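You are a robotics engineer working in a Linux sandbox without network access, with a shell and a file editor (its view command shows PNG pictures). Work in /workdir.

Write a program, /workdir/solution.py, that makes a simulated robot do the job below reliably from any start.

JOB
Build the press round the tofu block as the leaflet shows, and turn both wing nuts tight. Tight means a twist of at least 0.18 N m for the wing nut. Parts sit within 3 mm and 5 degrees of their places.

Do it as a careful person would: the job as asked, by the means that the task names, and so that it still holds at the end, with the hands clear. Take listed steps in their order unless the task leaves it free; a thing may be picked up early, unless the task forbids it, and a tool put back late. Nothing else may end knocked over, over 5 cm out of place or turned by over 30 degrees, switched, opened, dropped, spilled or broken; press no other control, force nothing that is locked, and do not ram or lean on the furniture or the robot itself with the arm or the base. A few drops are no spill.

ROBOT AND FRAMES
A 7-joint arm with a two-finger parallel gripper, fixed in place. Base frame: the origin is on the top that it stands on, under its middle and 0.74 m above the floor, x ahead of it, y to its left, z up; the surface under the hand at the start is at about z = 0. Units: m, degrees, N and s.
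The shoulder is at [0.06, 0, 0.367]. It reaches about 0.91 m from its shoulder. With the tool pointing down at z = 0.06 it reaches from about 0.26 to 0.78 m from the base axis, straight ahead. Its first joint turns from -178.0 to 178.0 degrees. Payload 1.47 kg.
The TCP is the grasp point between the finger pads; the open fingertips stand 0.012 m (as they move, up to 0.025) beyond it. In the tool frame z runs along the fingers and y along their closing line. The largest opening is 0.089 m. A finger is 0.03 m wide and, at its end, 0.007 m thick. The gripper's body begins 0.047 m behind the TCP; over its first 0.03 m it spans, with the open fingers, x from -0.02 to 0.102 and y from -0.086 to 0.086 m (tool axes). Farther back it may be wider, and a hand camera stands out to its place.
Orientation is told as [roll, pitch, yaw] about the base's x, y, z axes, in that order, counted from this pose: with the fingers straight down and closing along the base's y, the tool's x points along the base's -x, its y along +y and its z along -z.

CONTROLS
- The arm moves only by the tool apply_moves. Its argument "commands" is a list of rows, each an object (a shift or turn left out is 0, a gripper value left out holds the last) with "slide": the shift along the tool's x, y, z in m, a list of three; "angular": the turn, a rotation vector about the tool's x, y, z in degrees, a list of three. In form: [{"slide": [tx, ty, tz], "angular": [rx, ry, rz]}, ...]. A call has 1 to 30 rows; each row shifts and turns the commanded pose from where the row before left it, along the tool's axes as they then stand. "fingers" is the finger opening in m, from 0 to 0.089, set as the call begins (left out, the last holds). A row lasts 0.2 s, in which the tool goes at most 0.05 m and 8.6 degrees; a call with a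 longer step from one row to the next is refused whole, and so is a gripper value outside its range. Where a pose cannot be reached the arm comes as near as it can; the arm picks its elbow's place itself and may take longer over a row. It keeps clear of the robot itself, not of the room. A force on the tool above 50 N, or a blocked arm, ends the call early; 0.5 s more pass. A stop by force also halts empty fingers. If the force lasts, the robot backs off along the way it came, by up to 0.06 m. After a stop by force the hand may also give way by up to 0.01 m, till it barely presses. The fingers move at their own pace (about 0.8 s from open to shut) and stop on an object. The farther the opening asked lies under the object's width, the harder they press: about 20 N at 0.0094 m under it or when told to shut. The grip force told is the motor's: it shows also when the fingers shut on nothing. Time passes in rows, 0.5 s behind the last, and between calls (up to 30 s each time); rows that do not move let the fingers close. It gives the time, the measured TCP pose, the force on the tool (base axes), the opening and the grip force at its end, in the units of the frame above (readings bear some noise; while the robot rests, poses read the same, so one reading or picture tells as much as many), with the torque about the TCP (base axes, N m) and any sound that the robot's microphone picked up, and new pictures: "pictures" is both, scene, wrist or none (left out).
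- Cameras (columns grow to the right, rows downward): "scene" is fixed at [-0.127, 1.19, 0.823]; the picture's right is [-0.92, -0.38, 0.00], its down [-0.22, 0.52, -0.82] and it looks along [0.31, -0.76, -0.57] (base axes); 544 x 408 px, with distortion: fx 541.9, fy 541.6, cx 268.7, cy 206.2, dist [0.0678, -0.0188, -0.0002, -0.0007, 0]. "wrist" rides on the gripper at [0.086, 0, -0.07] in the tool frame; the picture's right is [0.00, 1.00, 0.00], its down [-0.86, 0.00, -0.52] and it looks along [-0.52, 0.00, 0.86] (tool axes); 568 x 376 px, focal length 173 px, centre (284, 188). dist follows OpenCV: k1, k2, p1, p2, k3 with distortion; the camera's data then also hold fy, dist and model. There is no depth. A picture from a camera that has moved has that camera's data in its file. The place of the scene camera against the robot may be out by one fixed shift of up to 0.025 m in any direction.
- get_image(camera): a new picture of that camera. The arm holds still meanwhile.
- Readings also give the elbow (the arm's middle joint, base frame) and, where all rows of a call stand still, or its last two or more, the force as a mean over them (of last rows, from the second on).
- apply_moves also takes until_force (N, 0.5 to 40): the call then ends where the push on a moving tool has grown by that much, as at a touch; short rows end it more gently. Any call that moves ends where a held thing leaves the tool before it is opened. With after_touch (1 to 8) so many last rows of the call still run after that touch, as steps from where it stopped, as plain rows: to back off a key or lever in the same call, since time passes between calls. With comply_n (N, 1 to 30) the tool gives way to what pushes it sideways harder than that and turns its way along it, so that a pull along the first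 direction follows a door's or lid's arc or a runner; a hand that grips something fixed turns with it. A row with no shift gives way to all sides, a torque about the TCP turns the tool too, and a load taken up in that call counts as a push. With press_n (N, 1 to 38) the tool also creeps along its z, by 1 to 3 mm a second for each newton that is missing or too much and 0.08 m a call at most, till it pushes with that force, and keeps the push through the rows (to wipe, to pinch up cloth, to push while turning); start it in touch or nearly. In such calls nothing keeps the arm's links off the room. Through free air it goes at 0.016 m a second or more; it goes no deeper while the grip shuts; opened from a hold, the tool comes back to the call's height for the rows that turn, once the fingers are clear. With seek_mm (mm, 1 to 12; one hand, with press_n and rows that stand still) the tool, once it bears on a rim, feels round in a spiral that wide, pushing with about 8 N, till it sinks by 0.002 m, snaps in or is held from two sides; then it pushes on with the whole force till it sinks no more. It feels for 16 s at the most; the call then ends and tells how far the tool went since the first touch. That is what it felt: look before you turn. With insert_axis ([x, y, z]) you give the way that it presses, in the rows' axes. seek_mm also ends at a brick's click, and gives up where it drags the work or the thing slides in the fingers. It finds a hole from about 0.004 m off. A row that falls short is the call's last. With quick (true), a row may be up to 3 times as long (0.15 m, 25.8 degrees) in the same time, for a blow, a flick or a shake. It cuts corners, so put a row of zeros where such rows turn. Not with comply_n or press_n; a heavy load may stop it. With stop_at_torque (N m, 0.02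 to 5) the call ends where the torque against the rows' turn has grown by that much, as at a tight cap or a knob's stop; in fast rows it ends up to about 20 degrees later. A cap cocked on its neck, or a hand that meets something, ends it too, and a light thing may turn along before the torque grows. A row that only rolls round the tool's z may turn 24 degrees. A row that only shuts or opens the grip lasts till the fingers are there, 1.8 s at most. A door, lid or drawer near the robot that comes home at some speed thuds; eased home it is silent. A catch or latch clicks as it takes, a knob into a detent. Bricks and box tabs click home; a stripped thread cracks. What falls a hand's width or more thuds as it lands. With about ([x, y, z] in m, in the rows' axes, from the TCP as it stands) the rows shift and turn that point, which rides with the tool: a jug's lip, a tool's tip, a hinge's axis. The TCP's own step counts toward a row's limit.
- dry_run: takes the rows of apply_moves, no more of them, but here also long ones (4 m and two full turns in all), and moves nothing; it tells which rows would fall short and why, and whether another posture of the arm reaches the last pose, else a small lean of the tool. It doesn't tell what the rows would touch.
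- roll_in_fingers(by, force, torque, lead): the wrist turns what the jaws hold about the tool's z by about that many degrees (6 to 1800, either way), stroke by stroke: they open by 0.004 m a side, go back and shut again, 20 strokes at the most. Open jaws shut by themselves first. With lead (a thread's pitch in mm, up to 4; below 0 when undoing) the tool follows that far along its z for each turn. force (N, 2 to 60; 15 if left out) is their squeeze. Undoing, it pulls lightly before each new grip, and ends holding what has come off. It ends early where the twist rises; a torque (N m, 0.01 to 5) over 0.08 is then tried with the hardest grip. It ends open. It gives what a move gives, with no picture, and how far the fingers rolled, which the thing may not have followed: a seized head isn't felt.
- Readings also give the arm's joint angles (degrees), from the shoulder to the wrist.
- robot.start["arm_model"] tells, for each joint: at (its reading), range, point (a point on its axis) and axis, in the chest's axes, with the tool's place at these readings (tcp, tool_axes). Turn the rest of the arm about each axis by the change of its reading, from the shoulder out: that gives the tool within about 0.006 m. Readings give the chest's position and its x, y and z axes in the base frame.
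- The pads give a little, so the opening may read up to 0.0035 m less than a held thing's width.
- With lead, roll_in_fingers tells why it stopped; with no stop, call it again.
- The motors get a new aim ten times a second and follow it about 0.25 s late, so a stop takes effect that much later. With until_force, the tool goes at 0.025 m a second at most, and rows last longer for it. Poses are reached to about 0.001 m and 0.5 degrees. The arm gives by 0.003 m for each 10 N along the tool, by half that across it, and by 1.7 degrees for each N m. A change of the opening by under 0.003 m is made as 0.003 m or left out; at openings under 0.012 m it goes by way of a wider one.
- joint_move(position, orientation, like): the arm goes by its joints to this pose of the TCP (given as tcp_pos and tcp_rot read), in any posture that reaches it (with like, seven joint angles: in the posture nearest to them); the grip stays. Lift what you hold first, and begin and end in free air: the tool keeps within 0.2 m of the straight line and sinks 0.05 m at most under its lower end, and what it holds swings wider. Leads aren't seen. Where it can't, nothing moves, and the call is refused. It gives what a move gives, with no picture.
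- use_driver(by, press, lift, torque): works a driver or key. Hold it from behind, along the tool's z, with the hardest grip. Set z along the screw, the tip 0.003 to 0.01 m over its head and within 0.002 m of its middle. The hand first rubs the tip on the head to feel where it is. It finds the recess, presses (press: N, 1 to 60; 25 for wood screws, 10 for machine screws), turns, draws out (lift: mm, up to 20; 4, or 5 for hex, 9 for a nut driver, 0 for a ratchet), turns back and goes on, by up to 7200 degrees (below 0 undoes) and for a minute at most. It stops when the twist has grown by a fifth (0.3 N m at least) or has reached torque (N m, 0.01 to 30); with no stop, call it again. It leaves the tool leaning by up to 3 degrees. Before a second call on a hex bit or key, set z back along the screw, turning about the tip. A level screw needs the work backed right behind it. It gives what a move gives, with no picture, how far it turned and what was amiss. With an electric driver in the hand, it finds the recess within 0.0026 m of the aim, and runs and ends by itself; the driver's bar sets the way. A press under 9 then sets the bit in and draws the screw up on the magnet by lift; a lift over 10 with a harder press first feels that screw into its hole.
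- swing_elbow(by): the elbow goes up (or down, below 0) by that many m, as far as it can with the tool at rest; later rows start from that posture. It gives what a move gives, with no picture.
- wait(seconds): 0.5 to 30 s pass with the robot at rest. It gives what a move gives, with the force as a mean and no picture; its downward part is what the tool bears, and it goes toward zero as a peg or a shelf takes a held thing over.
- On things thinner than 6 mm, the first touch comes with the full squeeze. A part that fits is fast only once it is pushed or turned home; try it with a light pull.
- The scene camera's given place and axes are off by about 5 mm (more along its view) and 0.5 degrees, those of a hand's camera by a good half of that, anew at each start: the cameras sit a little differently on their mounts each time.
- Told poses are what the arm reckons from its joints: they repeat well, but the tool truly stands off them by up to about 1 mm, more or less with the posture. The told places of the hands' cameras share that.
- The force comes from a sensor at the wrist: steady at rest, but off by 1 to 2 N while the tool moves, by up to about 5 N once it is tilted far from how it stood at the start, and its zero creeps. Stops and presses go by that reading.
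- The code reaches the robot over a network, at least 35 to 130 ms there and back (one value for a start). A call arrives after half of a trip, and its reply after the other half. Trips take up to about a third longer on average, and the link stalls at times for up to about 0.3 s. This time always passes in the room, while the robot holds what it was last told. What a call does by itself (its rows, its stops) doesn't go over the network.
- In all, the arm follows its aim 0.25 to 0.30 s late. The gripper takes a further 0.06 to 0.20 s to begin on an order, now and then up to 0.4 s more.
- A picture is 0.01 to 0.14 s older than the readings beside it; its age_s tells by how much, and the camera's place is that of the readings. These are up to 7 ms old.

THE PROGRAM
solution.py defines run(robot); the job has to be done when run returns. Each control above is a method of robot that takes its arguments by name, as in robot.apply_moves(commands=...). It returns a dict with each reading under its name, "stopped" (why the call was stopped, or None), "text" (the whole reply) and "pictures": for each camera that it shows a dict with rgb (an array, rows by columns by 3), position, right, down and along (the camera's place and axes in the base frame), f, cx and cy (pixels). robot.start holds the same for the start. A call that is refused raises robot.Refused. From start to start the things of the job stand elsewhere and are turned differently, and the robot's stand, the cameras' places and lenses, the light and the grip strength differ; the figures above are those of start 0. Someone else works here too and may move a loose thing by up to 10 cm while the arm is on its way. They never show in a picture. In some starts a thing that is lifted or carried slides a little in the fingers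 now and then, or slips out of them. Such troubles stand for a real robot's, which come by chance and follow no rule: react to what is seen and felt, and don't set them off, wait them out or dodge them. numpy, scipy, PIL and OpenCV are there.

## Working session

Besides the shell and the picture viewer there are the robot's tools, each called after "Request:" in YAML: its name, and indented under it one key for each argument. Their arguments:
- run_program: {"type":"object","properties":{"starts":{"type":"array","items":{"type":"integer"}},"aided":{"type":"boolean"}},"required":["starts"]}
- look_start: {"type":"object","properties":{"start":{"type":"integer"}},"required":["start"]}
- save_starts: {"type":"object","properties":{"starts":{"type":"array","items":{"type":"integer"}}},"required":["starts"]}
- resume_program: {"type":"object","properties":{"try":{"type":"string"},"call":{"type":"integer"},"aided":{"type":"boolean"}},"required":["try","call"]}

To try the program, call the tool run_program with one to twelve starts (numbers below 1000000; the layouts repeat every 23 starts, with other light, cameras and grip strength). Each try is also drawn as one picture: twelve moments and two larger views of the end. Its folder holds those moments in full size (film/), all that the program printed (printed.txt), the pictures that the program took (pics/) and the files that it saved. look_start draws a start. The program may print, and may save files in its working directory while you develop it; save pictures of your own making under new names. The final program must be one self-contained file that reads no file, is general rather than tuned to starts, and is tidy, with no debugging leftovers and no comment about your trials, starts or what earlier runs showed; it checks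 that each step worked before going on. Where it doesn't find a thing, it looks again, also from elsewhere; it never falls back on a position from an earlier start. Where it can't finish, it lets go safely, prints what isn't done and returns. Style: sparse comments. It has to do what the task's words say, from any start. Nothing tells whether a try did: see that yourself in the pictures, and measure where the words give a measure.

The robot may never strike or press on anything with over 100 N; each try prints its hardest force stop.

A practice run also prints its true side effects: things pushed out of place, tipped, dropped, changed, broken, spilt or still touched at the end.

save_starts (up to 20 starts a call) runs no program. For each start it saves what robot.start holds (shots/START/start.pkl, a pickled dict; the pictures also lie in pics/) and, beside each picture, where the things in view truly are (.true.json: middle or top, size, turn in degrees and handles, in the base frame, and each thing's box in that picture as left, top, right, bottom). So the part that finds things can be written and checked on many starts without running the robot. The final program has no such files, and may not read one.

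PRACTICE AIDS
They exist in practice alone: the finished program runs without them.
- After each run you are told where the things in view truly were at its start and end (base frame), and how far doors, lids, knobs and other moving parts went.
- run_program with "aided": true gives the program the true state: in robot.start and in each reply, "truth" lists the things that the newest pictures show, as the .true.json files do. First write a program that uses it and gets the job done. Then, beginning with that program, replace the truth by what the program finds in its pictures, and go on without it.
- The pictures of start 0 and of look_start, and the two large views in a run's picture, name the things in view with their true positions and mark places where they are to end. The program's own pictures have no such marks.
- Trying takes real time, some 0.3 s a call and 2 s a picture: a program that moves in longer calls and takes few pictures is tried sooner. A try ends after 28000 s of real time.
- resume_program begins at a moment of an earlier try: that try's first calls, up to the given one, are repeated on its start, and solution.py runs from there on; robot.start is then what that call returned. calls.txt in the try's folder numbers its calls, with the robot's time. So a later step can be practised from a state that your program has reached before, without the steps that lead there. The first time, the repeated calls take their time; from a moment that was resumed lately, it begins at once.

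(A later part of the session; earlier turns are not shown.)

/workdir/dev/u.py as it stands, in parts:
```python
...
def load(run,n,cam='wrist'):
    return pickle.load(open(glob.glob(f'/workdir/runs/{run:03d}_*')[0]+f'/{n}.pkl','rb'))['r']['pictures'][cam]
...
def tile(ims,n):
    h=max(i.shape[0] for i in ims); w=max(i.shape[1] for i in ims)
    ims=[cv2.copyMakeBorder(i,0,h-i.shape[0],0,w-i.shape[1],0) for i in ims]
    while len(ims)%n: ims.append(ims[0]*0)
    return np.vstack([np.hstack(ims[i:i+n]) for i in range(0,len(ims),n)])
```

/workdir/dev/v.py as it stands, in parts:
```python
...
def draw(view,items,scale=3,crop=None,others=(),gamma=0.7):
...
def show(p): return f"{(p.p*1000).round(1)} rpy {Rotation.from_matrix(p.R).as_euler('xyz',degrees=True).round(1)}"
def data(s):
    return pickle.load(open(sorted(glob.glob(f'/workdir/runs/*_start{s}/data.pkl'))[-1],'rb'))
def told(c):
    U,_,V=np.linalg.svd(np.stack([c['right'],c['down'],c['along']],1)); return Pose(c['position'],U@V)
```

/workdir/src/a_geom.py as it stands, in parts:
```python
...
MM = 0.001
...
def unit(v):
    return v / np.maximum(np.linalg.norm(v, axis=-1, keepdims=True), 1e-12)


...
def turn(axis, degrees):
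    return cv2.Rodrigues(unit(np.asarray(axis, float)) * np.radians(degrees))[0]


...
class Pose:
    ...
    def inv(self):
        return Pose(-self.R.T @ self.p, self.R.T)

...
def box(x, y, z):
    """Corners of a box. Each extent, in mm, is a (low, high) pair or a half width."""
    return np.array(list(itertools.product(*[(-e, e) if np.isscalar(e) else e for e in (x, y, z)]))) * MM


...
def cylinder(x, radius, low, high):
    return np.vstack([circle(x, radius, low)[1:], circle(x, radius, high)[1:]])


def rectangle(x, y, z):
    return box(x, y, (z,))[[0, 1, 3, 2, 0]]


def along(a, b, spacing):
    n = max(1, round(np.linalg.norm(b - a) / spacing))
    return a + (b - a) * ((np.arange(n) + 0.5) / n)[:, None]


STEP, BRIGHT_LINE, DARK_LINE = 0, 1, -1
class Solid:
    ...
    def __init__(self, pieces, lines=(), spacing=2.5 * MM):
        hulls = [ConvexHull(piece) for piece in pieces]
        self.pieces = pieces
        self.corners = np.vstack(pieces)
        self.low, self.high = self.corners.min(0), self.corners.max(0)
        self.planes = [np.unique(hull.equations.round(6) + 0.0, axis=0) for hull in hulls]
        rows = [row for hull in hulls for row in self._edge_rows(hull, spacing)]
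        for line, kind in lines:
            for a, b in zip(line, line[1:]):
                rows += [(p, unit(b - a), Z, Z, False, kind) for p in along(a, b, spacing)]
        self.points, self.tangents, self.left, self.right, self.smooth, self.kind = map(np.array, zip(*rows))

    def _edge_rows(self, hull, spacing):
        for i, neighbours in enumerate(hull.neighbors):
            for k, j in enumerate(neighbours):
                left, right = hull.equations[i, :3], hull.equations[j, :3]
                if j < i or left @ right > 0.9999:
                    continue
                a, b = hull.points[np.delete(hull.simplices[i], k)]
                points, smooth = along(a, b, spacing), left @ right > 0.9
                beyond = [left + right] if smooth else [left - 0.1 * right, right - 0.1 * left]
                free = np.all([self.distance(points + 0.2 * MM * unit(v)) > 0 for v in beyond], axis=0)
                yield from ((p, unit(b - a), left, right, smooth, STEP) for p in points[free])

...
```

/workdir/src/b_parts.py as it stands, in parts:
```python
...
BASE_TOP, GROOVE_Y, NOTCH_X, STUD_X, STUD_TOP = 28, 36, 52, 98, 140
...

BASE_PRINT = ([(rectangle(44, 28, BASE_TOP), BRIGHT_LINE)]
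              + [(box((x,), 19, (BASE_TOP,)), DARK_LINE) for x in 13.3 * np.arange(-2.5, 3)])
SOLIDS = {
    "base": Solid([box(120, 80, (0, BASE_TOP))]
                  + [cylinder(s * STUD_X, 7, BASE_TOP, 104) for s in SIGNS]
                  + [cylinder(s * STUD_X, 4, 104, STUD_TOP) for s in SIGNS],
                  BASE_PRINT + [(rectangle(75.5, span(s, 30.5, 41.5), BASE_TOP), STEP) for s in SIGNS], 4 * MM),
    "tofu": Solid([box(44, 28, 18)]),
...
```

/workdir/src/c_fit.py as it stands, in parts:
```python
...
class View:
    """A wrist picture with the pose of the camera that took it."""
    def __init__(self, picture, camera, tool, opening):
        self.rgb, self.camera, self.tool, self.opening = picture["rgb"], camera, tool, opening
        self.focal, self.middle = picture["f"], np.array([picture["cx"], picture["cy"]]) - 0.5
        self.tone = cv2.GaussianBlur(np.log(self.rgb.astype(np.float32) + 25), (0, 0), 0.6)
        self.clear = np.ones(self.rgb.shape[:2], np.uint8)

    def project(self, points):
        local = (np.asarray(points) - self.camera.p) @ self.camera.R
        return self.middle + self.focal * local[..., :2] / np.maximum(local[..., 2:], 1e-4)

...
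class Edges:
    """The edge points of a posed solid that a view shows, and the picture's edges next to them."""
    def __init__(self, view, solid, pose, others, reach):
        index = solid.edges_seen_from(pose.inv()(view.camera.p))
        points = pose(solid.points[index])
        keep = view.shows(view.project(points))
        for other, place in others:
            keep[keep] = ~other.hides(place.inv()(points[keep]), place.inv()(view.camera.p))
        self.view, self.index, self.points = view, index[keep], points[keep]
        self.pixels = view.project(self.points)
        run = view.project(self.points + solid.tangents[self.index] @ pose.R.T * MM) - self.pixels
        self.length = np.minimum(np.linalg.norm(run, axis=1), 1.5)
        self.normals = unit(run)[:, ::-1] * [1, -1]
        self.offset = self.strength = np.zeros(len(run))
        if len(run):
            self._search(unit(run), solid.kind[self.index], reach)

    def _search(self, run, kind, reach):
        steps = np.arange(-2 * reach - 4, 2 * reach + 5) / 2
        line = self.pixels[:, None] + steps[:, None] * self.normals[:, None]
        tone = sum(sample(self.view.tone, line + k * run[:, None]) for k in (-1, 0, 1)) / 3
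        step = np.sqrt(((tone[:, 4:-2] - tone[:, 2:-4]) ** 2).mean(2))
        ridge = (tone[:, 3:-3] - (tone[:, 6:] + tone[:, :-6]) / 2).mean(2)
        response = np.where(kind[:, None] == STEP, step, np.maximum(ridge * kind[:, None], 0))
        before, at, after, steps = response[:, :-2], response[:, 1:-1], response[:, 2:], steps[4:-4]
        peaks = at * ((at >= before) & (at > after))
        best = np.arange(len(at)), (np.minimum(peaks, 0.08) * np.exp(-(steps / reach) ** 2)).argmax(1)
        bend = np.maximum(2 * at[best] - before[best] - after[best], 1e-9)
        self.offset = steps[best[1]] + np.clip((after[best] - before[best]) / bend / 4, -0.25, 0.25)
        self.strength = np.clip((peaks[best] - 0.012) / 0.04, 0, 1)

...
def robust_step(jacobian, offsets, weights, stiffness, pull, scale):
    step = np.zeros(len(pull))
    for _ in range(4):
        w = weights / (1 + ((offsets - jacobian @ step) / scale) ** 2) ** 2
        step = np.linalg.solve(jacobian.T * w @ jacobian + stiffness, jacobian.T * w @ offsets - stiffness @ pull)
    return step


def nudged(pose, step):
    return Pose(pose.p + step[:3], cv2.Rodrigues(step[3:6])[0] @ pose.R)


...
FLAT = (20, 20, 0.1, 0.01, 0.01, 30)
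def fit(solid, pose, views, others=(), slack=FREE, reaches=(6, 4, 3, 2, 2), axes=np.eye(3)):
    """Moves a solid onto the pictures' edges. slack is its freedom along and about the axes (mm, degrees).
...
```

View /workdir/tmp/a.png

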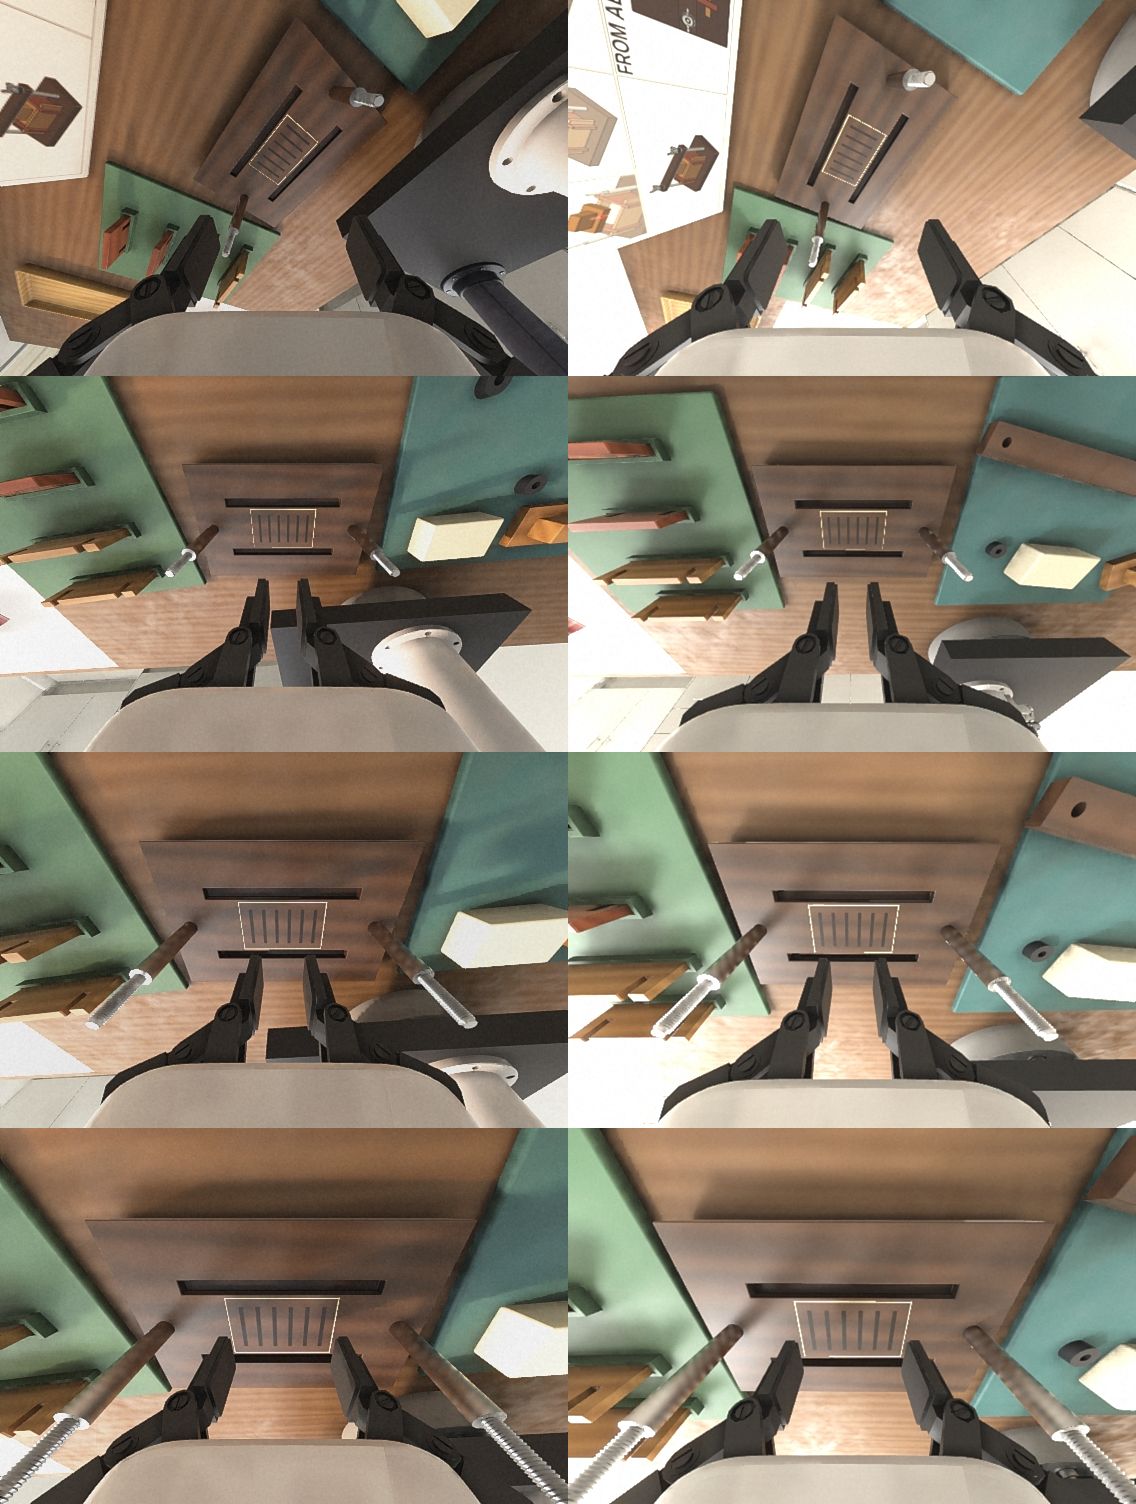

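```bash
cd /workdir && python3 - <<'E'
import re
s=open('src/b_parts.py').read()
s+='''

# ---------------------------------------------------------------- the hand (mm, tool frame)

def fingertip(opening):
    """How far the fingers reach beyond the TCP, in m."""
    return np.sqrt(0.055 ** 2 - (opening / 2 - 0.009) ** 2) - 0.030


def finger_pieces(opening):
    y, z = opening / 2 / MM, fingertip(opening) / MM
    knuckle = np.arctan2(z + 30, y - 9) - np.radians(29)
    outlines = [(15, [(y, z), (y + 7, z), (y + 7, z - 44), (y, z - 44)]),
                (15, [(y + 7, z - 10), (y + 13, z - 14), (y + 19, z - 46), (y + 4, z - 53), (y + 4, z - 14)]),
                (15, [(y + 18, z - 41), (y + 33, z - 57), (y + 26, z - 68), (y + 4, z - 53)]),
                (19, [(y + 32, z - 56), (35 + 57 * np.cos(knuckle), -91 + 57 * np.sin(knuckle)), (40, -98),
                      (14, -74), (y + 4, z - 46)])]
    return [np.array([(x, sign * a, b) for a, b in outline for x in (-half, half)]) * MM
            for sign in SIGNS for half, outline in outlines]


PALM = np.vstack([box(27, 28, (-50,)), box(30, 50, (-75,)), box(38, 52, (-160,))])
'''
open('src/b_parts.py','w').write(s)
s=open('src/c_fit.py').read()
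s=s.replace('''        self.clear = np.ones(self.rgb.shape[:2], np.uint8)
''','''        hand = np.zeros(self.rgb.shape[:2], np.uint8)
        for piece in finger_pieces(opening) + [box(30, 50, (-80, -50))]:
            cv2.fillConvexPoly(hand, cv2.convexHull(self.project(tool(piece)).astype(np.int32)), 1)
        self.clear = 1 - cv2.dilate(hand, np.ones((5, 5)))
''')
s+='''

def calibrate(base, views, reaches=(8, 6, 4, 3, 2, 2, 2)):
    """Fits the base and the camera's seat on its mount together. Returns both, and the fit's score."""
    slack = np.array([*FLAT, 5, 5, 8, 0.7, 0.7, 0.7]) * np.tile(np.repeat([MM, np.pi / 180], 3), 2)
    cameras, seat, moved, score = [view.camera for view in views], Pose(), np.zeros(12), 0.0
    for reach in reaches:
        rows = []
        for view, camera in zip(views, cameras):
            eye = view.camera = camera @ seat
            e = Edges(view, SOLIDS["base"], base, (), reach)
            slopes = e.slopes()
            jacobian = [slopes, np.cross(e.points - base.p, slopes),
                        -slopes @ eye.R, -np.cross(e.points - eye.p, slopes) @ eye.R]
            rows.append((np.hstack(jacobian), e.offset, e.length, e.strength, e.agreement()))
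        jacobian, offsets, length, strength, agreement = map(np.concatenate, zip(*rows))
        step = robust_step(jacobian, offsets, length * strength, np.diag(slack ** -2.0), moved, reach / 2)
        base, seat, moved = nudged(base, step), nudged(seat, step[6:]), moved + step
        score = agreement @ length / length.sum()
    return base, seat, score
'''
open('src/c_fit.py','w').write(s)
E
cd dev && cat > t2.py <<'E'
from v import *
import time
out={}
for s in range(23):
    d=data(s); b=d['truth']['tofu press base'][0]
    V=[View(x['pic'],told(x['pic']),Pose(x['p'],x['R']),x['w']) for x in d['D'] if x['tag']=='base']
    B0=Pose([*b['centre'][:2],0],turn(Z,b['yaw']))
    t=time.time(); B,seat,sc=calibrate(B0,V); t=time.time()-t
    per=[(fit(SOLIDS['base'],B,[v],reaches=(2,2,2))[0].p-B.p)*1000 for v in V]
    print(s,len(V),f'{sc:.2f} {t:.2f}s',show(B0.inv()@B),'| seat',show(seat),'| f',round(V[0].focal,1),np.abs(per).max(0).round(2), show(V[0].tool.inv()@told([x for x in d['D'] if x['tag']=='base'][0]['pic'])))
    out[s]=(B.p,B.R,seat.p,seat.R)
    if s==5: cv2.imwrite('../tmp/a.png',np.vstack([draw(V[i],[(SOLIDS['base'],B)],2.5) for i in (0,3)]))
pickle.dump(out,open('cal.pkl','wb'))
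E
python3 t2.py
```

```text
0 5 0.70 0.11s [ 0.4 -1.2 -0. ] rpy [ 0. -0. -0.] | seat [ 1.8  1.8 -2.8] rpy [-0.2 -0.   0.1] | f 172.6 [0.4  0.1  0.96] [ 86.6  -1.2 -69.8] rpy [-31.1   0.   90. ]
1 5 0.49 0.11s [ 0.2 -1.5  0. ] rpy [-0.   0.   0.3] | seat [-1.   0.1  5.3] rpy [ 0.6 -0.   0.2] | f 172.6 [0.76 0.54 2.73] [ 86.1  -0.9 -69.9] rpy [-31.2  -0.1  90. ]
2 5 0.69 0.11s [-0.8  0.4  0. ] rpy [ 0.  -0.  -0.1] | seat [-2.   1.8  3.6] rpy [0.2 0.3 0.2] | f 172.6 [0.38 0.66 1.22] [ 86.2  -1.1 -69.5] rpy [-31.1   0.1  90.1]
3 5 0.71 0.11s [0.4 0.5 0. ] rpy [-0.  -0.   0.2] | seat [ 1.1 -2.8  1.3] rpy [ 0.1  0.  -0.1] | f 172.6 [0.3  0.41 0.8 ] [ 86.   -0.9 -69.9] rpy [-31.1  -0.   89.9]
4 5 0.58 0.12s [-0.6 -0.5  0. ] rpy [-0.   0.  -0.1] | seat [-0.2 -0.7  5.9] rpy [ 0.2  0.  -0. ] | f 172.6 [0.45 0.79 1.9 ] [ 86.2  -0.8 -69.8] rpy [-31.1  -0.   89.9]
5 5 0.71 0.12s [-0.4 -0.1  0. ] rpy [0.  0.  0.2] | seat [0.9 1.  1.2] rpy [ 0.1 -0.2 -0.2] | f 172.6 [0.22 0.15 0.85] [ 86.3  -0.7 -69.7] rpy [-31.1   0.   90. ]
6 5 0.63 0.12s [ 0.1 -0.2  0. ] rpy [-0.  -0.   0.1] | seat [-3.2 -0.3 -0.2] rpy [0.4 0.4 0.2] | f 172.6 [0.31 0.37 1.39] [ 86.3  -1.3 -69.7] rpy [-31.    0.1  90. ]
7 5 0.61 0.12s [-0.2 -0.1  0. ] rpy [-0.  -0.   0.1] | seat [-0.3 -1.1 10.1] rpy [-0.2  0.3 -0.1] | f 172.6 [0.6  0.31 0.98] [ 86.5  -0.6 -69.5] rpy [-31.2  -0.   89.9]
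8 5 0.65 0.12s [-0.8  0.3 -0. ] rpy [ 0.  -0.  -0.2] | seat [2.  3.4 5.3] rpy [-0.1  0.2 -0.1] | f 172.6 [0.27 0.23 0.94] [ 86.5  -0.9 -69.6] rpy [-31.2  -0.1  90.1]
9 5 0.66 0.12s [-0.  -0.2 -0. ] rpy [ 0.  -0.  -0.1] | seat [-0.8  2.6 -0.4] rpy [0.4 0.2 0.2] | f 172.6 [0.37 0.22 1.19] [ 86.4  -1.  -69.7] rpy [-31.3  -0.   90. ]
10 5 0.64 0.12s [-0.5  0.4 -0. ] rpy [0.  0.  0.1] | seat [ 1.7  2.4 -3.3] rpy [0.3 0.2 0. ] | f 172.6 [0.2  0.53 0.96] [ 86.3  -0.9 -69.4] rpy [-31.1   0.   90. ]
11 5 0.64 0.12s [-0.1  0.6 -0. ] rpy [-0.  -0.  -0.2] | seat [-1.1  2.5 -3.6] rpy [0.1 0.1 0.1] | f 172.6 [0.23 0.25 0.9 ] [ 86.2  -0.9 -69.9] rpy [-31.1  -0.1  90.1]
12 5 0.72 0.12s [ 0.4 -0.7 -0. ] rpy [-0.  -0.  -0.1] | seat [ 1.1  0.8 -0.5] rpy [ 0.2 -0.1 -0.2] | f 172.6 [0.13 0.43 0.84] [ 86.1  -0.6 -69.5] rpy [-31.1   0.   90. ]
13 5 0.57 0.12s [-0.5  0.1  0. ] rpy [-0.  -0.   0.1] | seat [ 1.6 -1.8  5.9] rpy [ 0.3 -0.  -0.1] | f 172.6 [1.08 0.22 1.82] [ 86.1  -0.9 -69.8] rpy [-31.   0.  90.]
14 5 0.71 0.12s [-0.1 -0.7 -0. ] rpy [-0.  -0.   0.6] | seat [-0.7  1.2 -7. ] rpy [-0.   0.1  0. ] | f 172.6 [0.16 0.56 1.58] [ 86.2  -0.7 -69.6] rpy [-31.2   0.1  89.9]
15 5 0.62 0.12s [ 0.3  0.5 -0. ] rpy [-0.  -0.  -0.3] | seat [1.8 2.1 2.4] rpy [0. 0. 0.] | f 172.6 [0.5  0.22 0.91] [ 86.4  -1.1 -69.6] rpy [-31.1  -0.   90. ]
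16 5 0.64 0.12s [-1.  -0.6 -0. ] rpy [-0.  -0.  -0.4] | seat [ 0.7  0.  -1.3] rpy [0.4 0.  0. ] | f 172.6 [0.27 0.28 0.85] [ 86.3  -0.9 -69.6] rpy [-31.2   0.   90. ]
17 5 0.68 0.12s [ 0.9 -0.1 -0. ] rpy [-0.  -0.  -0.7] | seat [ 0.3  1.5 -3.4] rpy [0.  0.  0.1] | f 172.6 [0.15 0.37 1.21] [ 86.   -1.  -69.7] rpy [-31.1   0.1  90. ]
18 5 0.71 0.11s [-0.2  0.1 -0. ] rpy [-0.  -0.   0.3] | seat [-1.   0.9 -5.8] rpy [0.1 0.2 0.1] | f 172.6 [0.13 0.39 1.05] [ 86.1  -1.2 -70.1] rpy [-31.2  -0.1  90. ]
19 5 0.69 0.11s [ 0.5 -0.4  0. ] rpy [-0.  -0.  -0.3] | seat [ 1.3 -1.9 -0.8] rpy [-0.2  0.1 -0.1] | f 172.6 [0.21 0.37 1.24] [ 86.6  -0.9 -69.9] rpy [-31.2   0.   90.1]
20 5 0.65 0.11s [-0.1 -0.5  0. ] rpy [-0.   0.   0.5] | seat [2.9 0.9 2.8] rpy [-0.1  0.1 -0.1] | f 172.6 [0.35 0.54 1.17] [ 86.2  -0.7 -69.6] rpy [-31.2   0.1  90. ]
21 5 0.66 0.12s [-0.4 -0.3  0. ] rpy [-0.  -0.  -0.5] | seat [2.  0.1 1.3] rpy [ 0.2 -0.  -0.1] | f 172.6 [0.13 0.19 1.02] [ 85.9  -0.9 -69.6] rpy [-31.   -0.1  90. ]
22 5 0.65 0.13s [-0.5  0.6 -0. ] rpy [ 0.  -0.   0.1] | seat [ 2.3  2.3 -0.8] rpy [ 0.1 -0.1 -0.3] | f 172.6 [0.21 0.51 0.92] [ 86.2  -0.7 -69.7] rpy [-31.   -0.1  90. ]
```

View /workdir/tmp/a.png

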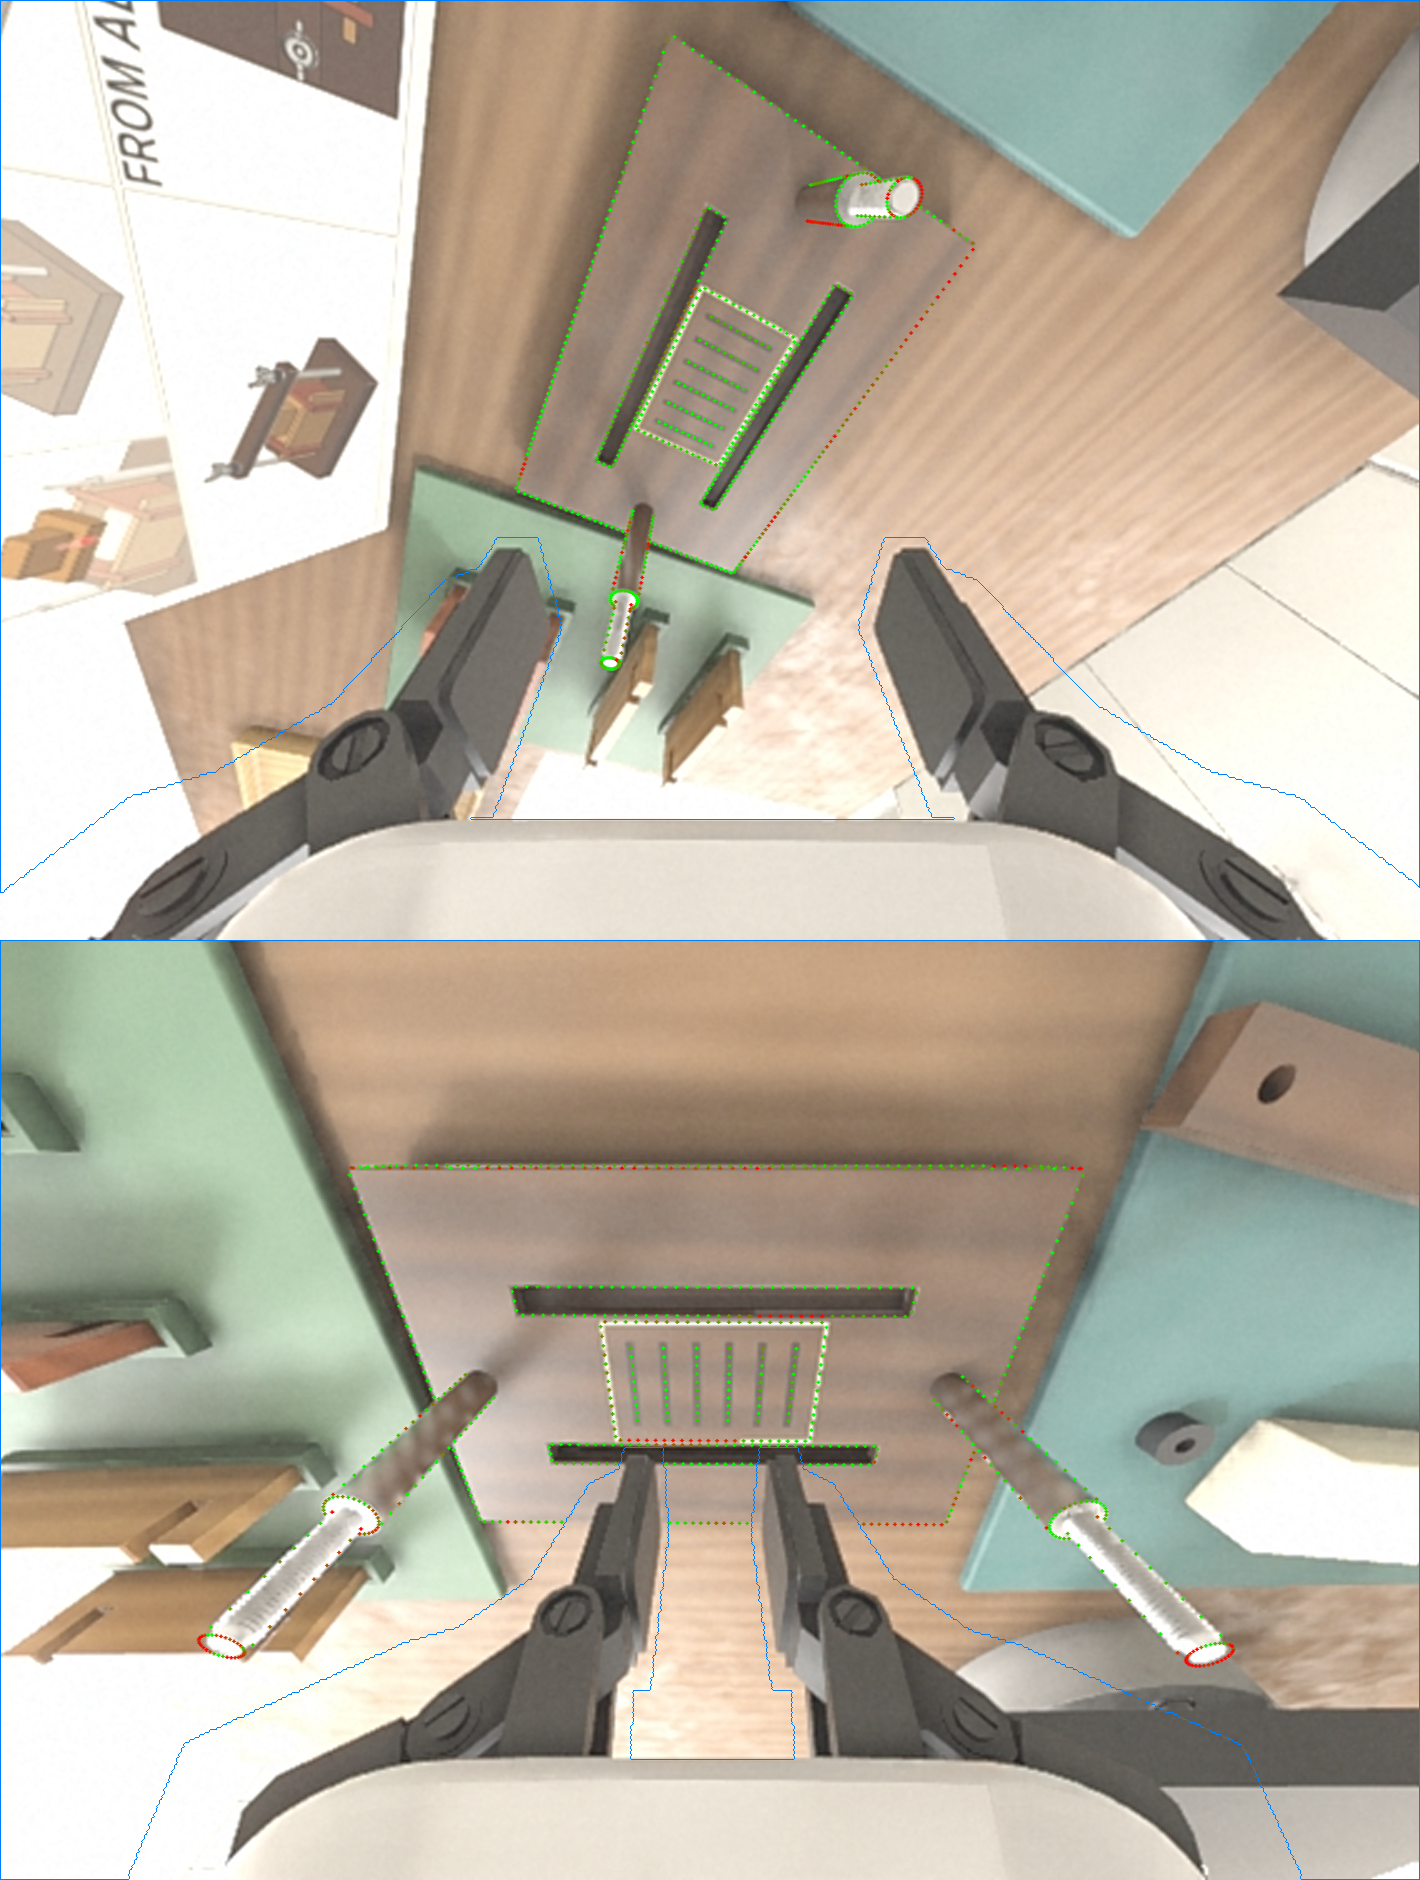

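```bash
cd /workdir/dev && cat >> v.py <<'E'
def cal(s):
    c=pickle.load(open('/workdir/dev/cal.pkl','rb'))[s]; return Pose(c[0],c[1]),Pose(c[2],c[3])
def views(s,tag,d=None):
    d=d or data(s); B,seat=cal(s)
    return [View(x['pic'],told(x['pic'])@seat,Pose(x['p'],x['R']),x['w']) for x in d['D'] if x['tag'] in ([tag] if isinstance(tag,str) else tag)]
E
cat > t3.py <<'E'
from v import *
S=SOLIDS['base']; P=S.points*1000; T=S.tangents
def grp(i):
    p=P[i]; t=np.abs(T[i]).argmax()
    if p[2]>29 : return None
    return (int(S.kind[i]),'xyz'[t],round(abs(p[1-t]) if t<2 else 0,1),round(p[2]))
G=[grp(i) for i in range(len(P))]
keys=sorted(set(g for g in G if g and g[1]!='z'))
print(keys)
A=[]
for s in range(23):
    B,_=cal(s); acc={k:[] for k in keys}; zs=[]
    for v in views(s,'base'):
        zs.append((fit(S,B,[v],reaches=(2,2,2))[0].p-B.p)[2]*1000)
        e=Edges(v,S,B,(),2); sl=e.slopes()@B.R
        for i,o,st,l in zip(e.index,e.offset,e.strength,sl):
            g=G[i]
            if g in acc and st>0.7:
                k=1-'xy'.index(g[1]); acc[g].append(o/l[k]*np.sign(P[i][k])*1000)
    A.append([np.median(acc[k]) if acc[k] else np.nan for k in keys]); print(s,np.round(A[-1],1),np.round(zs,1))
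print(np.nanmedian(A,0).round(2))
B,_=cal(1); V=views(1,'base')
cv2.imwrite('../tmp/a.png',np.vstack([draw(V[i],[(SOLIDS['base'],B)],2.5)[100:750] for i in (0,3)]))
E
python3 t3.py
```

```text
[(-1, 'y', np.float64(6.6), 28), (-1, 'y', np.float64(20.0), 28), (-1, 'y', np.float64(33.2), 28), (0, 'x', np.float64(30.5), 28), (0, 'x', np.float64(41.5), 28), (0, 'x', np.float64(80.0), 0), (0, 'x', np.float64(80.0), 28), (0, 'y', np.float64(75.5), 28), (0, 'y', np.float64(120.0), 0), (0, 'y', np.float64(120.0), 28), (1, 'x', np.float64(28.0), 28), (1, 'y', np.float64(44.0), 28)]
0 [-0.1 -0.1 -0.1 -0.4 -0.   0.5 -0.2 -0.1  nan -0.4 -0.2 -0.3] [-1.  -0.4 -0.8 -0.4  0.3]
1 [-0.   0.   0.2 -0.3  0.2  0.2  0.4  0.6  nan  1.   0.3  0.1] [2.  1.3 1.6 0.3 2.3]
2 [ 0.  -0.1 -0.1 -0.2 -0.1  0.3 -0.1 -0.1  nan -0.2 -0.2 -0.4] [-0.8 -1.2 -0.2  0.   0.2]
3 [-0.1 -0.3 -0.1 -0.3 -0.   0.1 -0.2  0.1  nan -0.2 -0.2 -0.3] [-0.5 -0.8 -0.7  0.2  0.3]
4 [ 0.1  0.   0.  -0.3  0.4  0.2  0.   0.6  nan  0.7 -0.   0.1] [0.8 1.1 0.8 1.  1.4]
5 [-0.  -0.1 -0.1  0.  -0.2  0.2 -0.4 -0.3  nan  0.  -0.1 -0.3] [-0.3 -0.9 -0.4 -0.1  0.1]
6 [ 0.  -0.1 -0.  -0.  -0.3 -0.6  0.  -0.3  nan -0.2 -0.  -0.2] [-0.2 -1.4 -0.6 -0.   0.3]
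7 [-0.  -0.  -0.  -0.1  0.1  0.1 -0.1  0.1  nan  0.1 -0.3 -0.2] [-0.2 -0.3 -0.1  0.3  0.4]
8 [-0.  -0.1 -0.1 -0.  -0.5 -0.   0.  -0.3  nan  0.  -0.  -0.4] [-0.4 -1.1 -0.2 -0.2  0.2]
9 [-0.  -0.1 -0.1 -0.1 -0.4 -0.4 -0.  -0.1  nan -0.3 -0.1 -0.3] [-0.4 -1.2 -0.4  0.   0.2]
10 [ 0.  -0.1 -0.   0.  -0.2  0.2 -0.4 -0.1  nan -0.2 -0.1 -0.3] [-1.  -0.6 -0.5  0.1  0.2]
11 [-0.1 -0.1 -0.1  0.  -0.2  0.2 -0.1 -0.3  nan -0.1 -0.1 -0.4] [-0.3 -0.9 -0.1  0.2  0. ]
12 [-0.2  0.  -0.2 -0.4 -0.1  0.1 -0.1  0.   nan -0.3 -0.1 -0.3] [-0.8 -0.8 -0.  -0.1  0.1]
13 [-0.  -0.1  0.2 -0.1  0.1  0.5  0.   0.5  nan  0.7 -0.   0. ] [1.1 0.1 1.3 0.7 1.6]
14 [-0.  -0.   0.  -0.3 -0.1 -0.  -0.3 -0.3  nan -0.2 -0.2 -0.4] [-0.3 -1.6 -0.5  0.   0.1]
15 [-0.1 -0.1 -0.2  0.  -0.5  0.1 -0.  -0.4  nan -0.3 -0.2 -0.4] [-0.3 -0.9 -0.2 -0.   0.2]
16 [-0.  -0.1 -0.1 -0.1 -0.5  0.1 -0.  -0.4  nan  0.1 -0.1 -0.3] [-0.7 -0.8 -0.1 -0.   0.4]
17 [ 0.1 -0.1  0.  -0.2 -0.2 -0.1 -0.  -0.   nan -0.3 -0.2 -0.4] [-1.2 -0.9 -0.7  0.2  0.1]
18 [-0.1 -0.1 -0.2 -0.2 -0.   0.1 -0.2  0.   nan -0.2 -0.2 -0.4] [-0.2 -1.  -0.4 -0.2  0.2]
19 [ 0.1 -0.  -0.  -0.1 -0.2 -0.  -0.  -0.   nan -0.1 -0.  -0.2] [ 0.1 -1.2 -0.3 -0.   0.3]
20 [-0.  -0.1 -0.1 -0.3 -0.2  0.1 -0.1 -0.2  nan -0.1 -0.2 -0.3] [-0.7 -1.1 -0.2 -0.1  0.4]
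21 [-0.  -0.1 -0.1 -0.3  0.1 -0.3 -0.2 -0.   nan -0.1 -0.2 -0.2] [-1.1 -0.2 -0.8 -0.2  0.3]
22 [-0.1 -0.2 -0.1 -0.1 -0.2  0.2 -0.  -0.2  nan -0.2 -0.1 -0.3] [-0.8 -1.  -0.2 -0.1  0.2]
[-0.02 -0.09 -0.07 -0.12 -0.16  0.14 -0.07 -0.12   nan -0.17 -0.11 -0.3 ]/workdir/dev/t3.py:21: RuntimeWarning: All-NaN slice encountered
  print(np.nanmedian(A,0).round(2))
```

View /workdir/tmp/a.png

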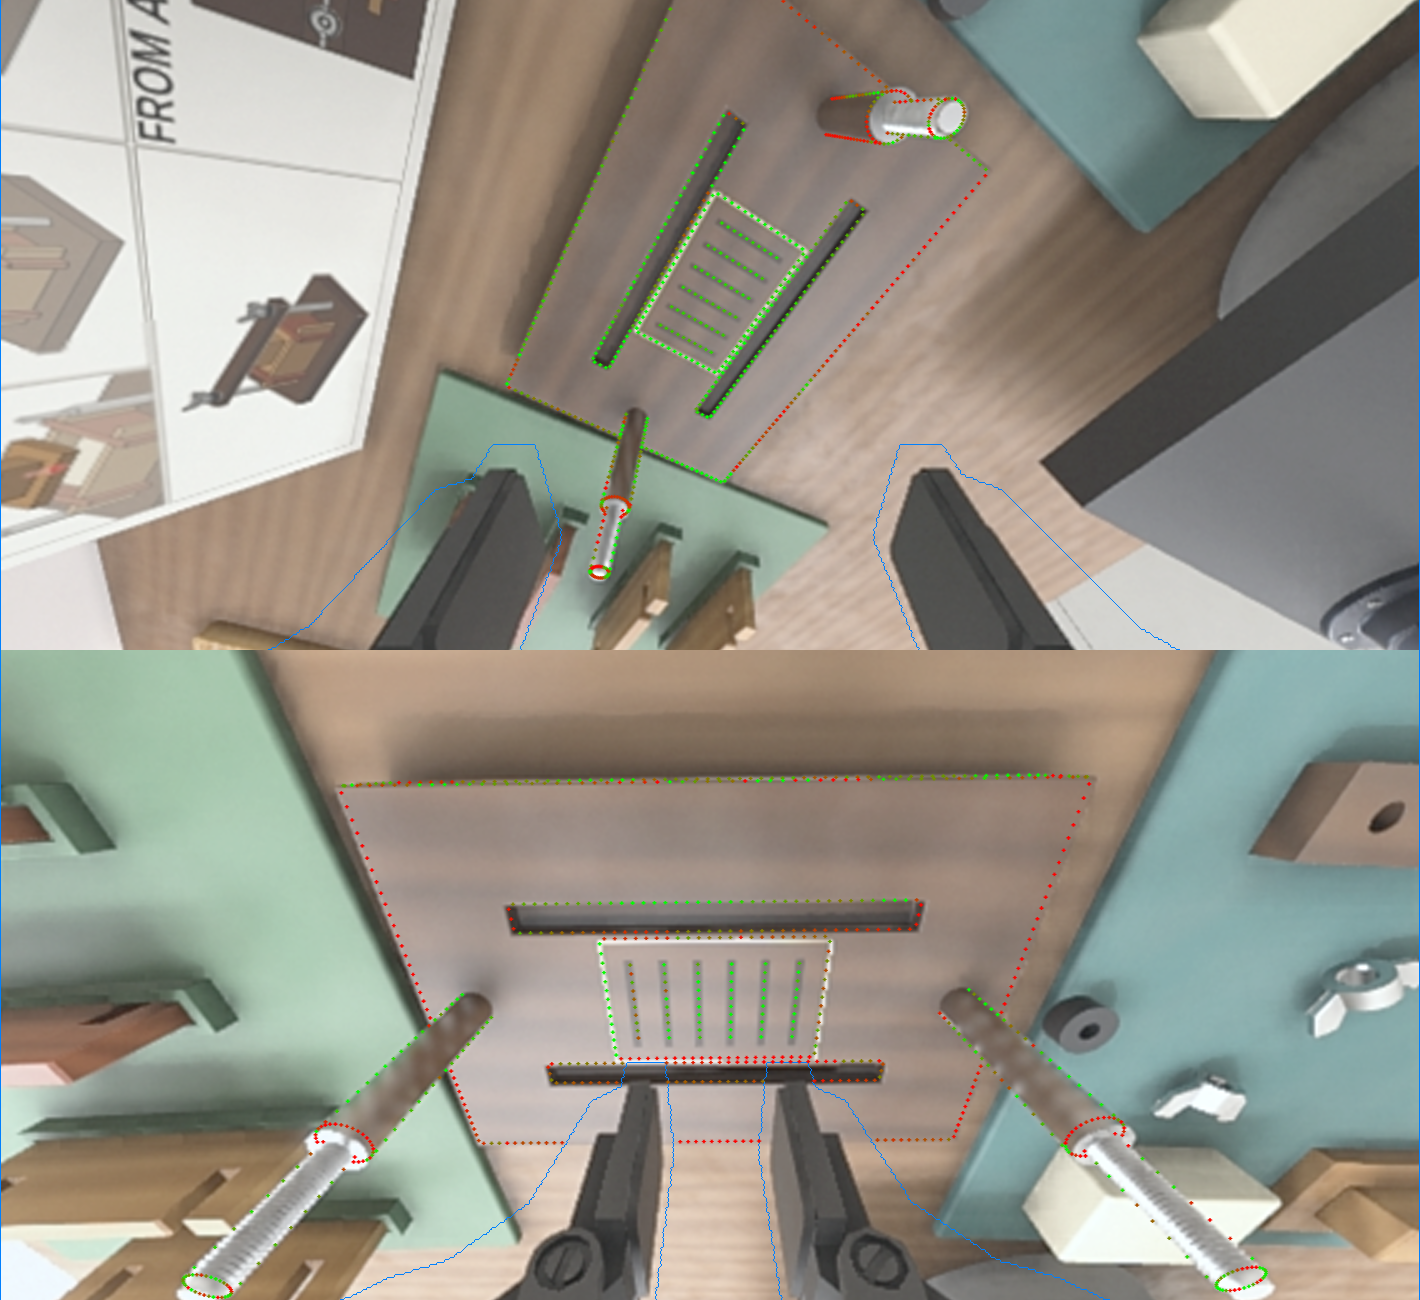

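```bash
cd /workdir && python3 - <<'E'
s=open('src/a_geom.py').read()
s=s.replace('''def along(a, b, spacing):
    n = max(1, round(np.linalg.norm(b - a) / spacing))
    return a + (b - a) * ((np.arange(n) + 0.5) / n)[:, None]
''','''def along(a, b, spacing):
    """Cuts a line into equal stretches. Returns their middles and the vector of one."""
    n = max(1, round(np.linalg.norm(b - a) / spacing))
    return a + (b - a) * ((np.arange(n) + 0.5) / n)[:, None], (b - a) / n
''')
s=s.replace('''                rows += [(p, unit(b - a), Z, Z, False, kind) for p in along(a, b, spacing)]
        self.points, self.tangents,''','''                points, stretch = along(a, b, spacing)
                rows += [(p, stretch, Z, Z, False, kind) for p in points]
        self.points, self.stretches,''')
s=s.replace("points, smooth = along(a, b, spacing), left @ right > 0.9","(points, stretch), smooth = along(a, b, spacing), left @ right > 0.9")
s=s.replace("((p, unit(b - a), left, right, smooth, STEP)","((p, stretch, left, right, smooth, STEP)")
open('src/a_geom.py','w').write(s)
s=open('src/c_fit.py').read()
s=s.replace("solid.tangents[self.index] @ pose.R.T * MM)","solid.stretches[self.index] @ pose.R.T / 2)")
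s=s.replace("cv2.GaussianBlur(np.log(self.rgb.astype(np.float32) + 25), (0, 0), 0.6)","cv2.GaussianBlur(self.rgb.astype(np.float32) + 25, (0, 0), 0.6)")
s=s.replace('''for k in (-1, 0, 1)) / 3
''','''for k in (-1, 0, 1))
        tone /= np.sqrt(tone.mean(1, keepdims=True) * tone.min(1, keepdims=True))
''')
open('src/c_fit.py','w').write(s)
s=open('src/b_parts.py').read()
s=s.replace("[cylinder(s * STUD_X, 4, 104, STUD_TOP) for s in SIGNS]","[cylinder(s * STUD_X, 3.7, 104, STUD_TOP - 0.3) for s in SIGNS]")
s=s.replace("rectangle(44, 28, BASE_TOP)","rectangle(43.9, 28, BASE_TOP)")
open('src/b_parts.py','w').write(s)
E
cd dev && cat > t2.py <<'E'
from v import *
import time
out={}
for s in range(23):
    d=data(s); b=d['truth']['tofu press base'][0]
    B0=Pose([*b['centre'][:2],0],turn(Z,b['yaw'])); R=[]
    for z in (-6,0,6):
        s0=Pose([0,0,z*MM])
        V=[View(x['pic'],told(x['pic'])@s0,Pose(x['p'],x['R']),x['w']) for x in d['D'] if x['tag']=='base']
        B,seat,sc=calibrate(B0,V,(8,6,4,4,3,3,2,2,2,2)); R.append((sc,B,s0@seat,V))
    sc,B,seat,V=max(R,key=lambda r:r[0])
    per=np.array([(fit(SOLIDS['base'],B,[v],reaches=(2,2,2))[0].p-B.p)*1000 for v in V])
    print(s,np.round([r[0] for r in R],2),show(B0.inv()@B),'| seat',show(seat),np.abs(per).max(0)[:2].round(2),per[:,2].round(1))
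    out[s]=(B.p,B.R,seat.p,seat.R)
pickle.dump(out,open('cal.pkl','wb'))
E
python3 t2.py; python3 t3.py 2>/dev/null| tail -1
```

```text
0 [0.72 0.72 0.73] [ 0.4 -1.2 -0. ] rpy [ 0.  -0.  -0.1] | seat [ 1.8  1.7 -2.9] rpy [-0.2 -0.   0.2] [0.31 0.13] [-0.8 -0.3 -0.3 -0.1  0.4]
1 [0.7  0.7  0.71] [ 0.2 -1.6  0. ] rpy [-0.  -0.   0.5] | seat [-1.4 -1.6  7.4] rpy [0.4 0.1 0. ] [0.15 0.28] [-0.4 -1.  -0.5  0.1  0.1]
2 [0.7 0.7 0.7] [-0.9  0.2  0. ] rpy [ 0.  -0.  -0.1] | seat [-2.3  2.   3.6] rpy [0.3 0.4 0.1] [0.37 0.55] [-0.9 -1.1  0.1  0.1  0.2]
3 [0.73 0.73 0.73] [0.3 0.5 0. ] rpy [ 0.  -0.   0.2] | seat [ 0.6 -2.9  1.3] rpy [ 0.1  0.1 -0.1] [0.32 0.33] [-0.6 -0.7 -0.6  0.2  0.1]
4 [0.72 0.72 0.72] [-0.4 -0.3  0. ] rpy [-0.  -0.   0.3] | seat [-0.9 -1.9  7.2] rpy [-0.1  0.3 -0.4] [0.24 0.51] [-0.3 -0.2  0.1 -0.   0.1]
5 [0.73 0.73 0.73] [-0.4 -0.1 -0. ] rpy [ 0.  -0.   0.1] | seat [0.8 1.  1.1] rpy [ 0.1 -0.2 -0.1] [0.22 0.19] [-0.2 -0.7 -0.4 -0.2  0.2]
6 [0.67 0.67 0.67] [ 0.  -0.2  0. ] rpy [-0.  -0.   0.2] | seat [-3.1 -0.3 -0.1] rpy [0.4 0.4 0.1] [0.31 0.35] [-0.4 -1.3 -0.9  0.1  0.3]
7 [0.69 0.69 0.7 ] [-0.1 -0.1  0. ] rpy [-0.  -0.   0.1] | seat [-0.4 -1.3 10.4] rpy [-0.2  0.3 -0.1] [0.3  0.34] [-0.5 -0.6 -0.3  0.   0.2]
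8 [0.69 0.69 0.69] [-0.8  0.2 -0. ] rpy [ 0.  -0.  -0.2] | seat [1.9 3.4 5.3] rpy [-0.2  0.2 -0.1] [0.22 0.23] [-0.5 -0.9 -0.2 -0.1  0.2]
9 [0.69 0.69 0.69] [-0.  -0.3 -0. ] rpy [ 0. -0. -0.] | seat [-0.9  2.6 -0.4] rpy [0.4 0.2 0.1] [0.3  0.16] [-0.3 -1.2 -0.4  0.1  0.2]
10 [0.67 0.67 0.67] [-0.6  0.3 -0. ] rpy [-0.  -0.   0.1] | seat [ 1.6  2.2 -3.3] rpy [ 0.2  0.3 -0. ] [0.2  0.67] [-0.9 -0.6 -1.1  0.3  0.2]
11 [0.67 0.67 0.67] [-0.1  0.6 -0. ] rpy [-0.  -0.  -0.2] | seat [-1.1  2.5 -3.7] rpy [0.1 0.1 0.2] [0.2  0.22] [-0.3 -0.9  0.1  0.3  0. ]
12 [0.73 0.73 0.73] [ 0.3 -0.8 -0. ] rpy [ 0.  -0.  -0.1] | seat [ 0.8  0.9 -0.5] rpy [ 0.2 -0.  -0.1] [0.26 0.35] [-0.9 -0.6 -0.3 -0.1  0.2]
13 [0.75 0.75 0.75] [-0.5  0.2  0. ] rpy [ 0.   0.  -0.2] | seat [ 1.3 -2.8  7.2] rpy [ 0.1  0.  -0. ] [0.31 0.46] [-0.3 -1.3 -0.   0.   0.1]
14 [0.72 0.72 0.72] [-0.2 -0.7 -0. ] rpy [-0.  -0.   0.6] | seat [-0.9  1.1 -7.2] rpy [-0.1  0.2  0. ] [0.2  0.63] [-0.2 -1.4 -0.3  0.   0.2]
15 [0.68 0.68 0.69] [ 0.2  0.4 -0. ] rpy [-0.  -0.  -0.4] | seat [1.6 2.1 2.5] rpy [0.  0.1 0.1] [0.46 0.3 ] [-0.4 -1.1 -0.4  0.   0.2]
16 [0.68 0.68 0.68] [-1.  -0.7 -0. ] rpy [ 0.  -0.  -0.4] | seat [ 0.8  0.  -1.4] rpy [ 0.4 -0.   0. ] [0.21 0.27] [-0.5 -0.9 -0.1 -0.   0.4]
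17 [0.71 0.71 0.72] [ 0.9 -0.2 -0. ] rpy [-0.  -0.  -0.8] | seat [ 0.2  1.5 -3.4] rpy [0.  0.  0.2] [0.18 0.32] [-1.1 -0.5 -0.6  0.1  0.2]
18 [0.74 0.74 0.74] [-0.3  0.1 -0. ] rpy [-0.  -0.   0.1] | seat [-1.2  0.6 -5.9] rpy [-0.   0.2  0.3] [0.18 0.33] [-0.2 -0.9 -0.2 -0.   0.1]
19 [0.72 0.72 0.72] [ 0.5 -0.4  0. ] rpy [-0.  -0.  -0.2] | seat [ 1.  -2.1 -0.8] rpy [-0.2  0.2 -0.1] [0.18 0.38] [ 0.2 -1.2 -0.  -0.   0.2]
20 [0.68 0.68 0.68] [-0.1 -0.7  0. ] rpy [-0.  -0.   0.5] | seat [2.9 0.9 2.8] rpy [-0.1  0.1  0. ] [0.28 0.5 ] [-0.7 -0.9 -0.  -0.1  0.4]
21 [0.68 0.68 0.68] [-0.4 -0.3  0. ] rpy [-0.  -0.  -0.5] | seat [1.9 0.  1.2] rpy [ 0.2  0.  -0. ] [0.11 0.28] [-0.9 -0.2 -0.5  0.   0.3]
22 [0.69 0.69 0.69] [-0.6  0.6 -0. ] rpy [0.  0.  0.2] | seat [ 2.1  2.3 -0.9] rpy [ 0.1 -0.1 -0.2] [0.25 0.44] [-0.6 -0.5  0.1  0.   0.2]
```

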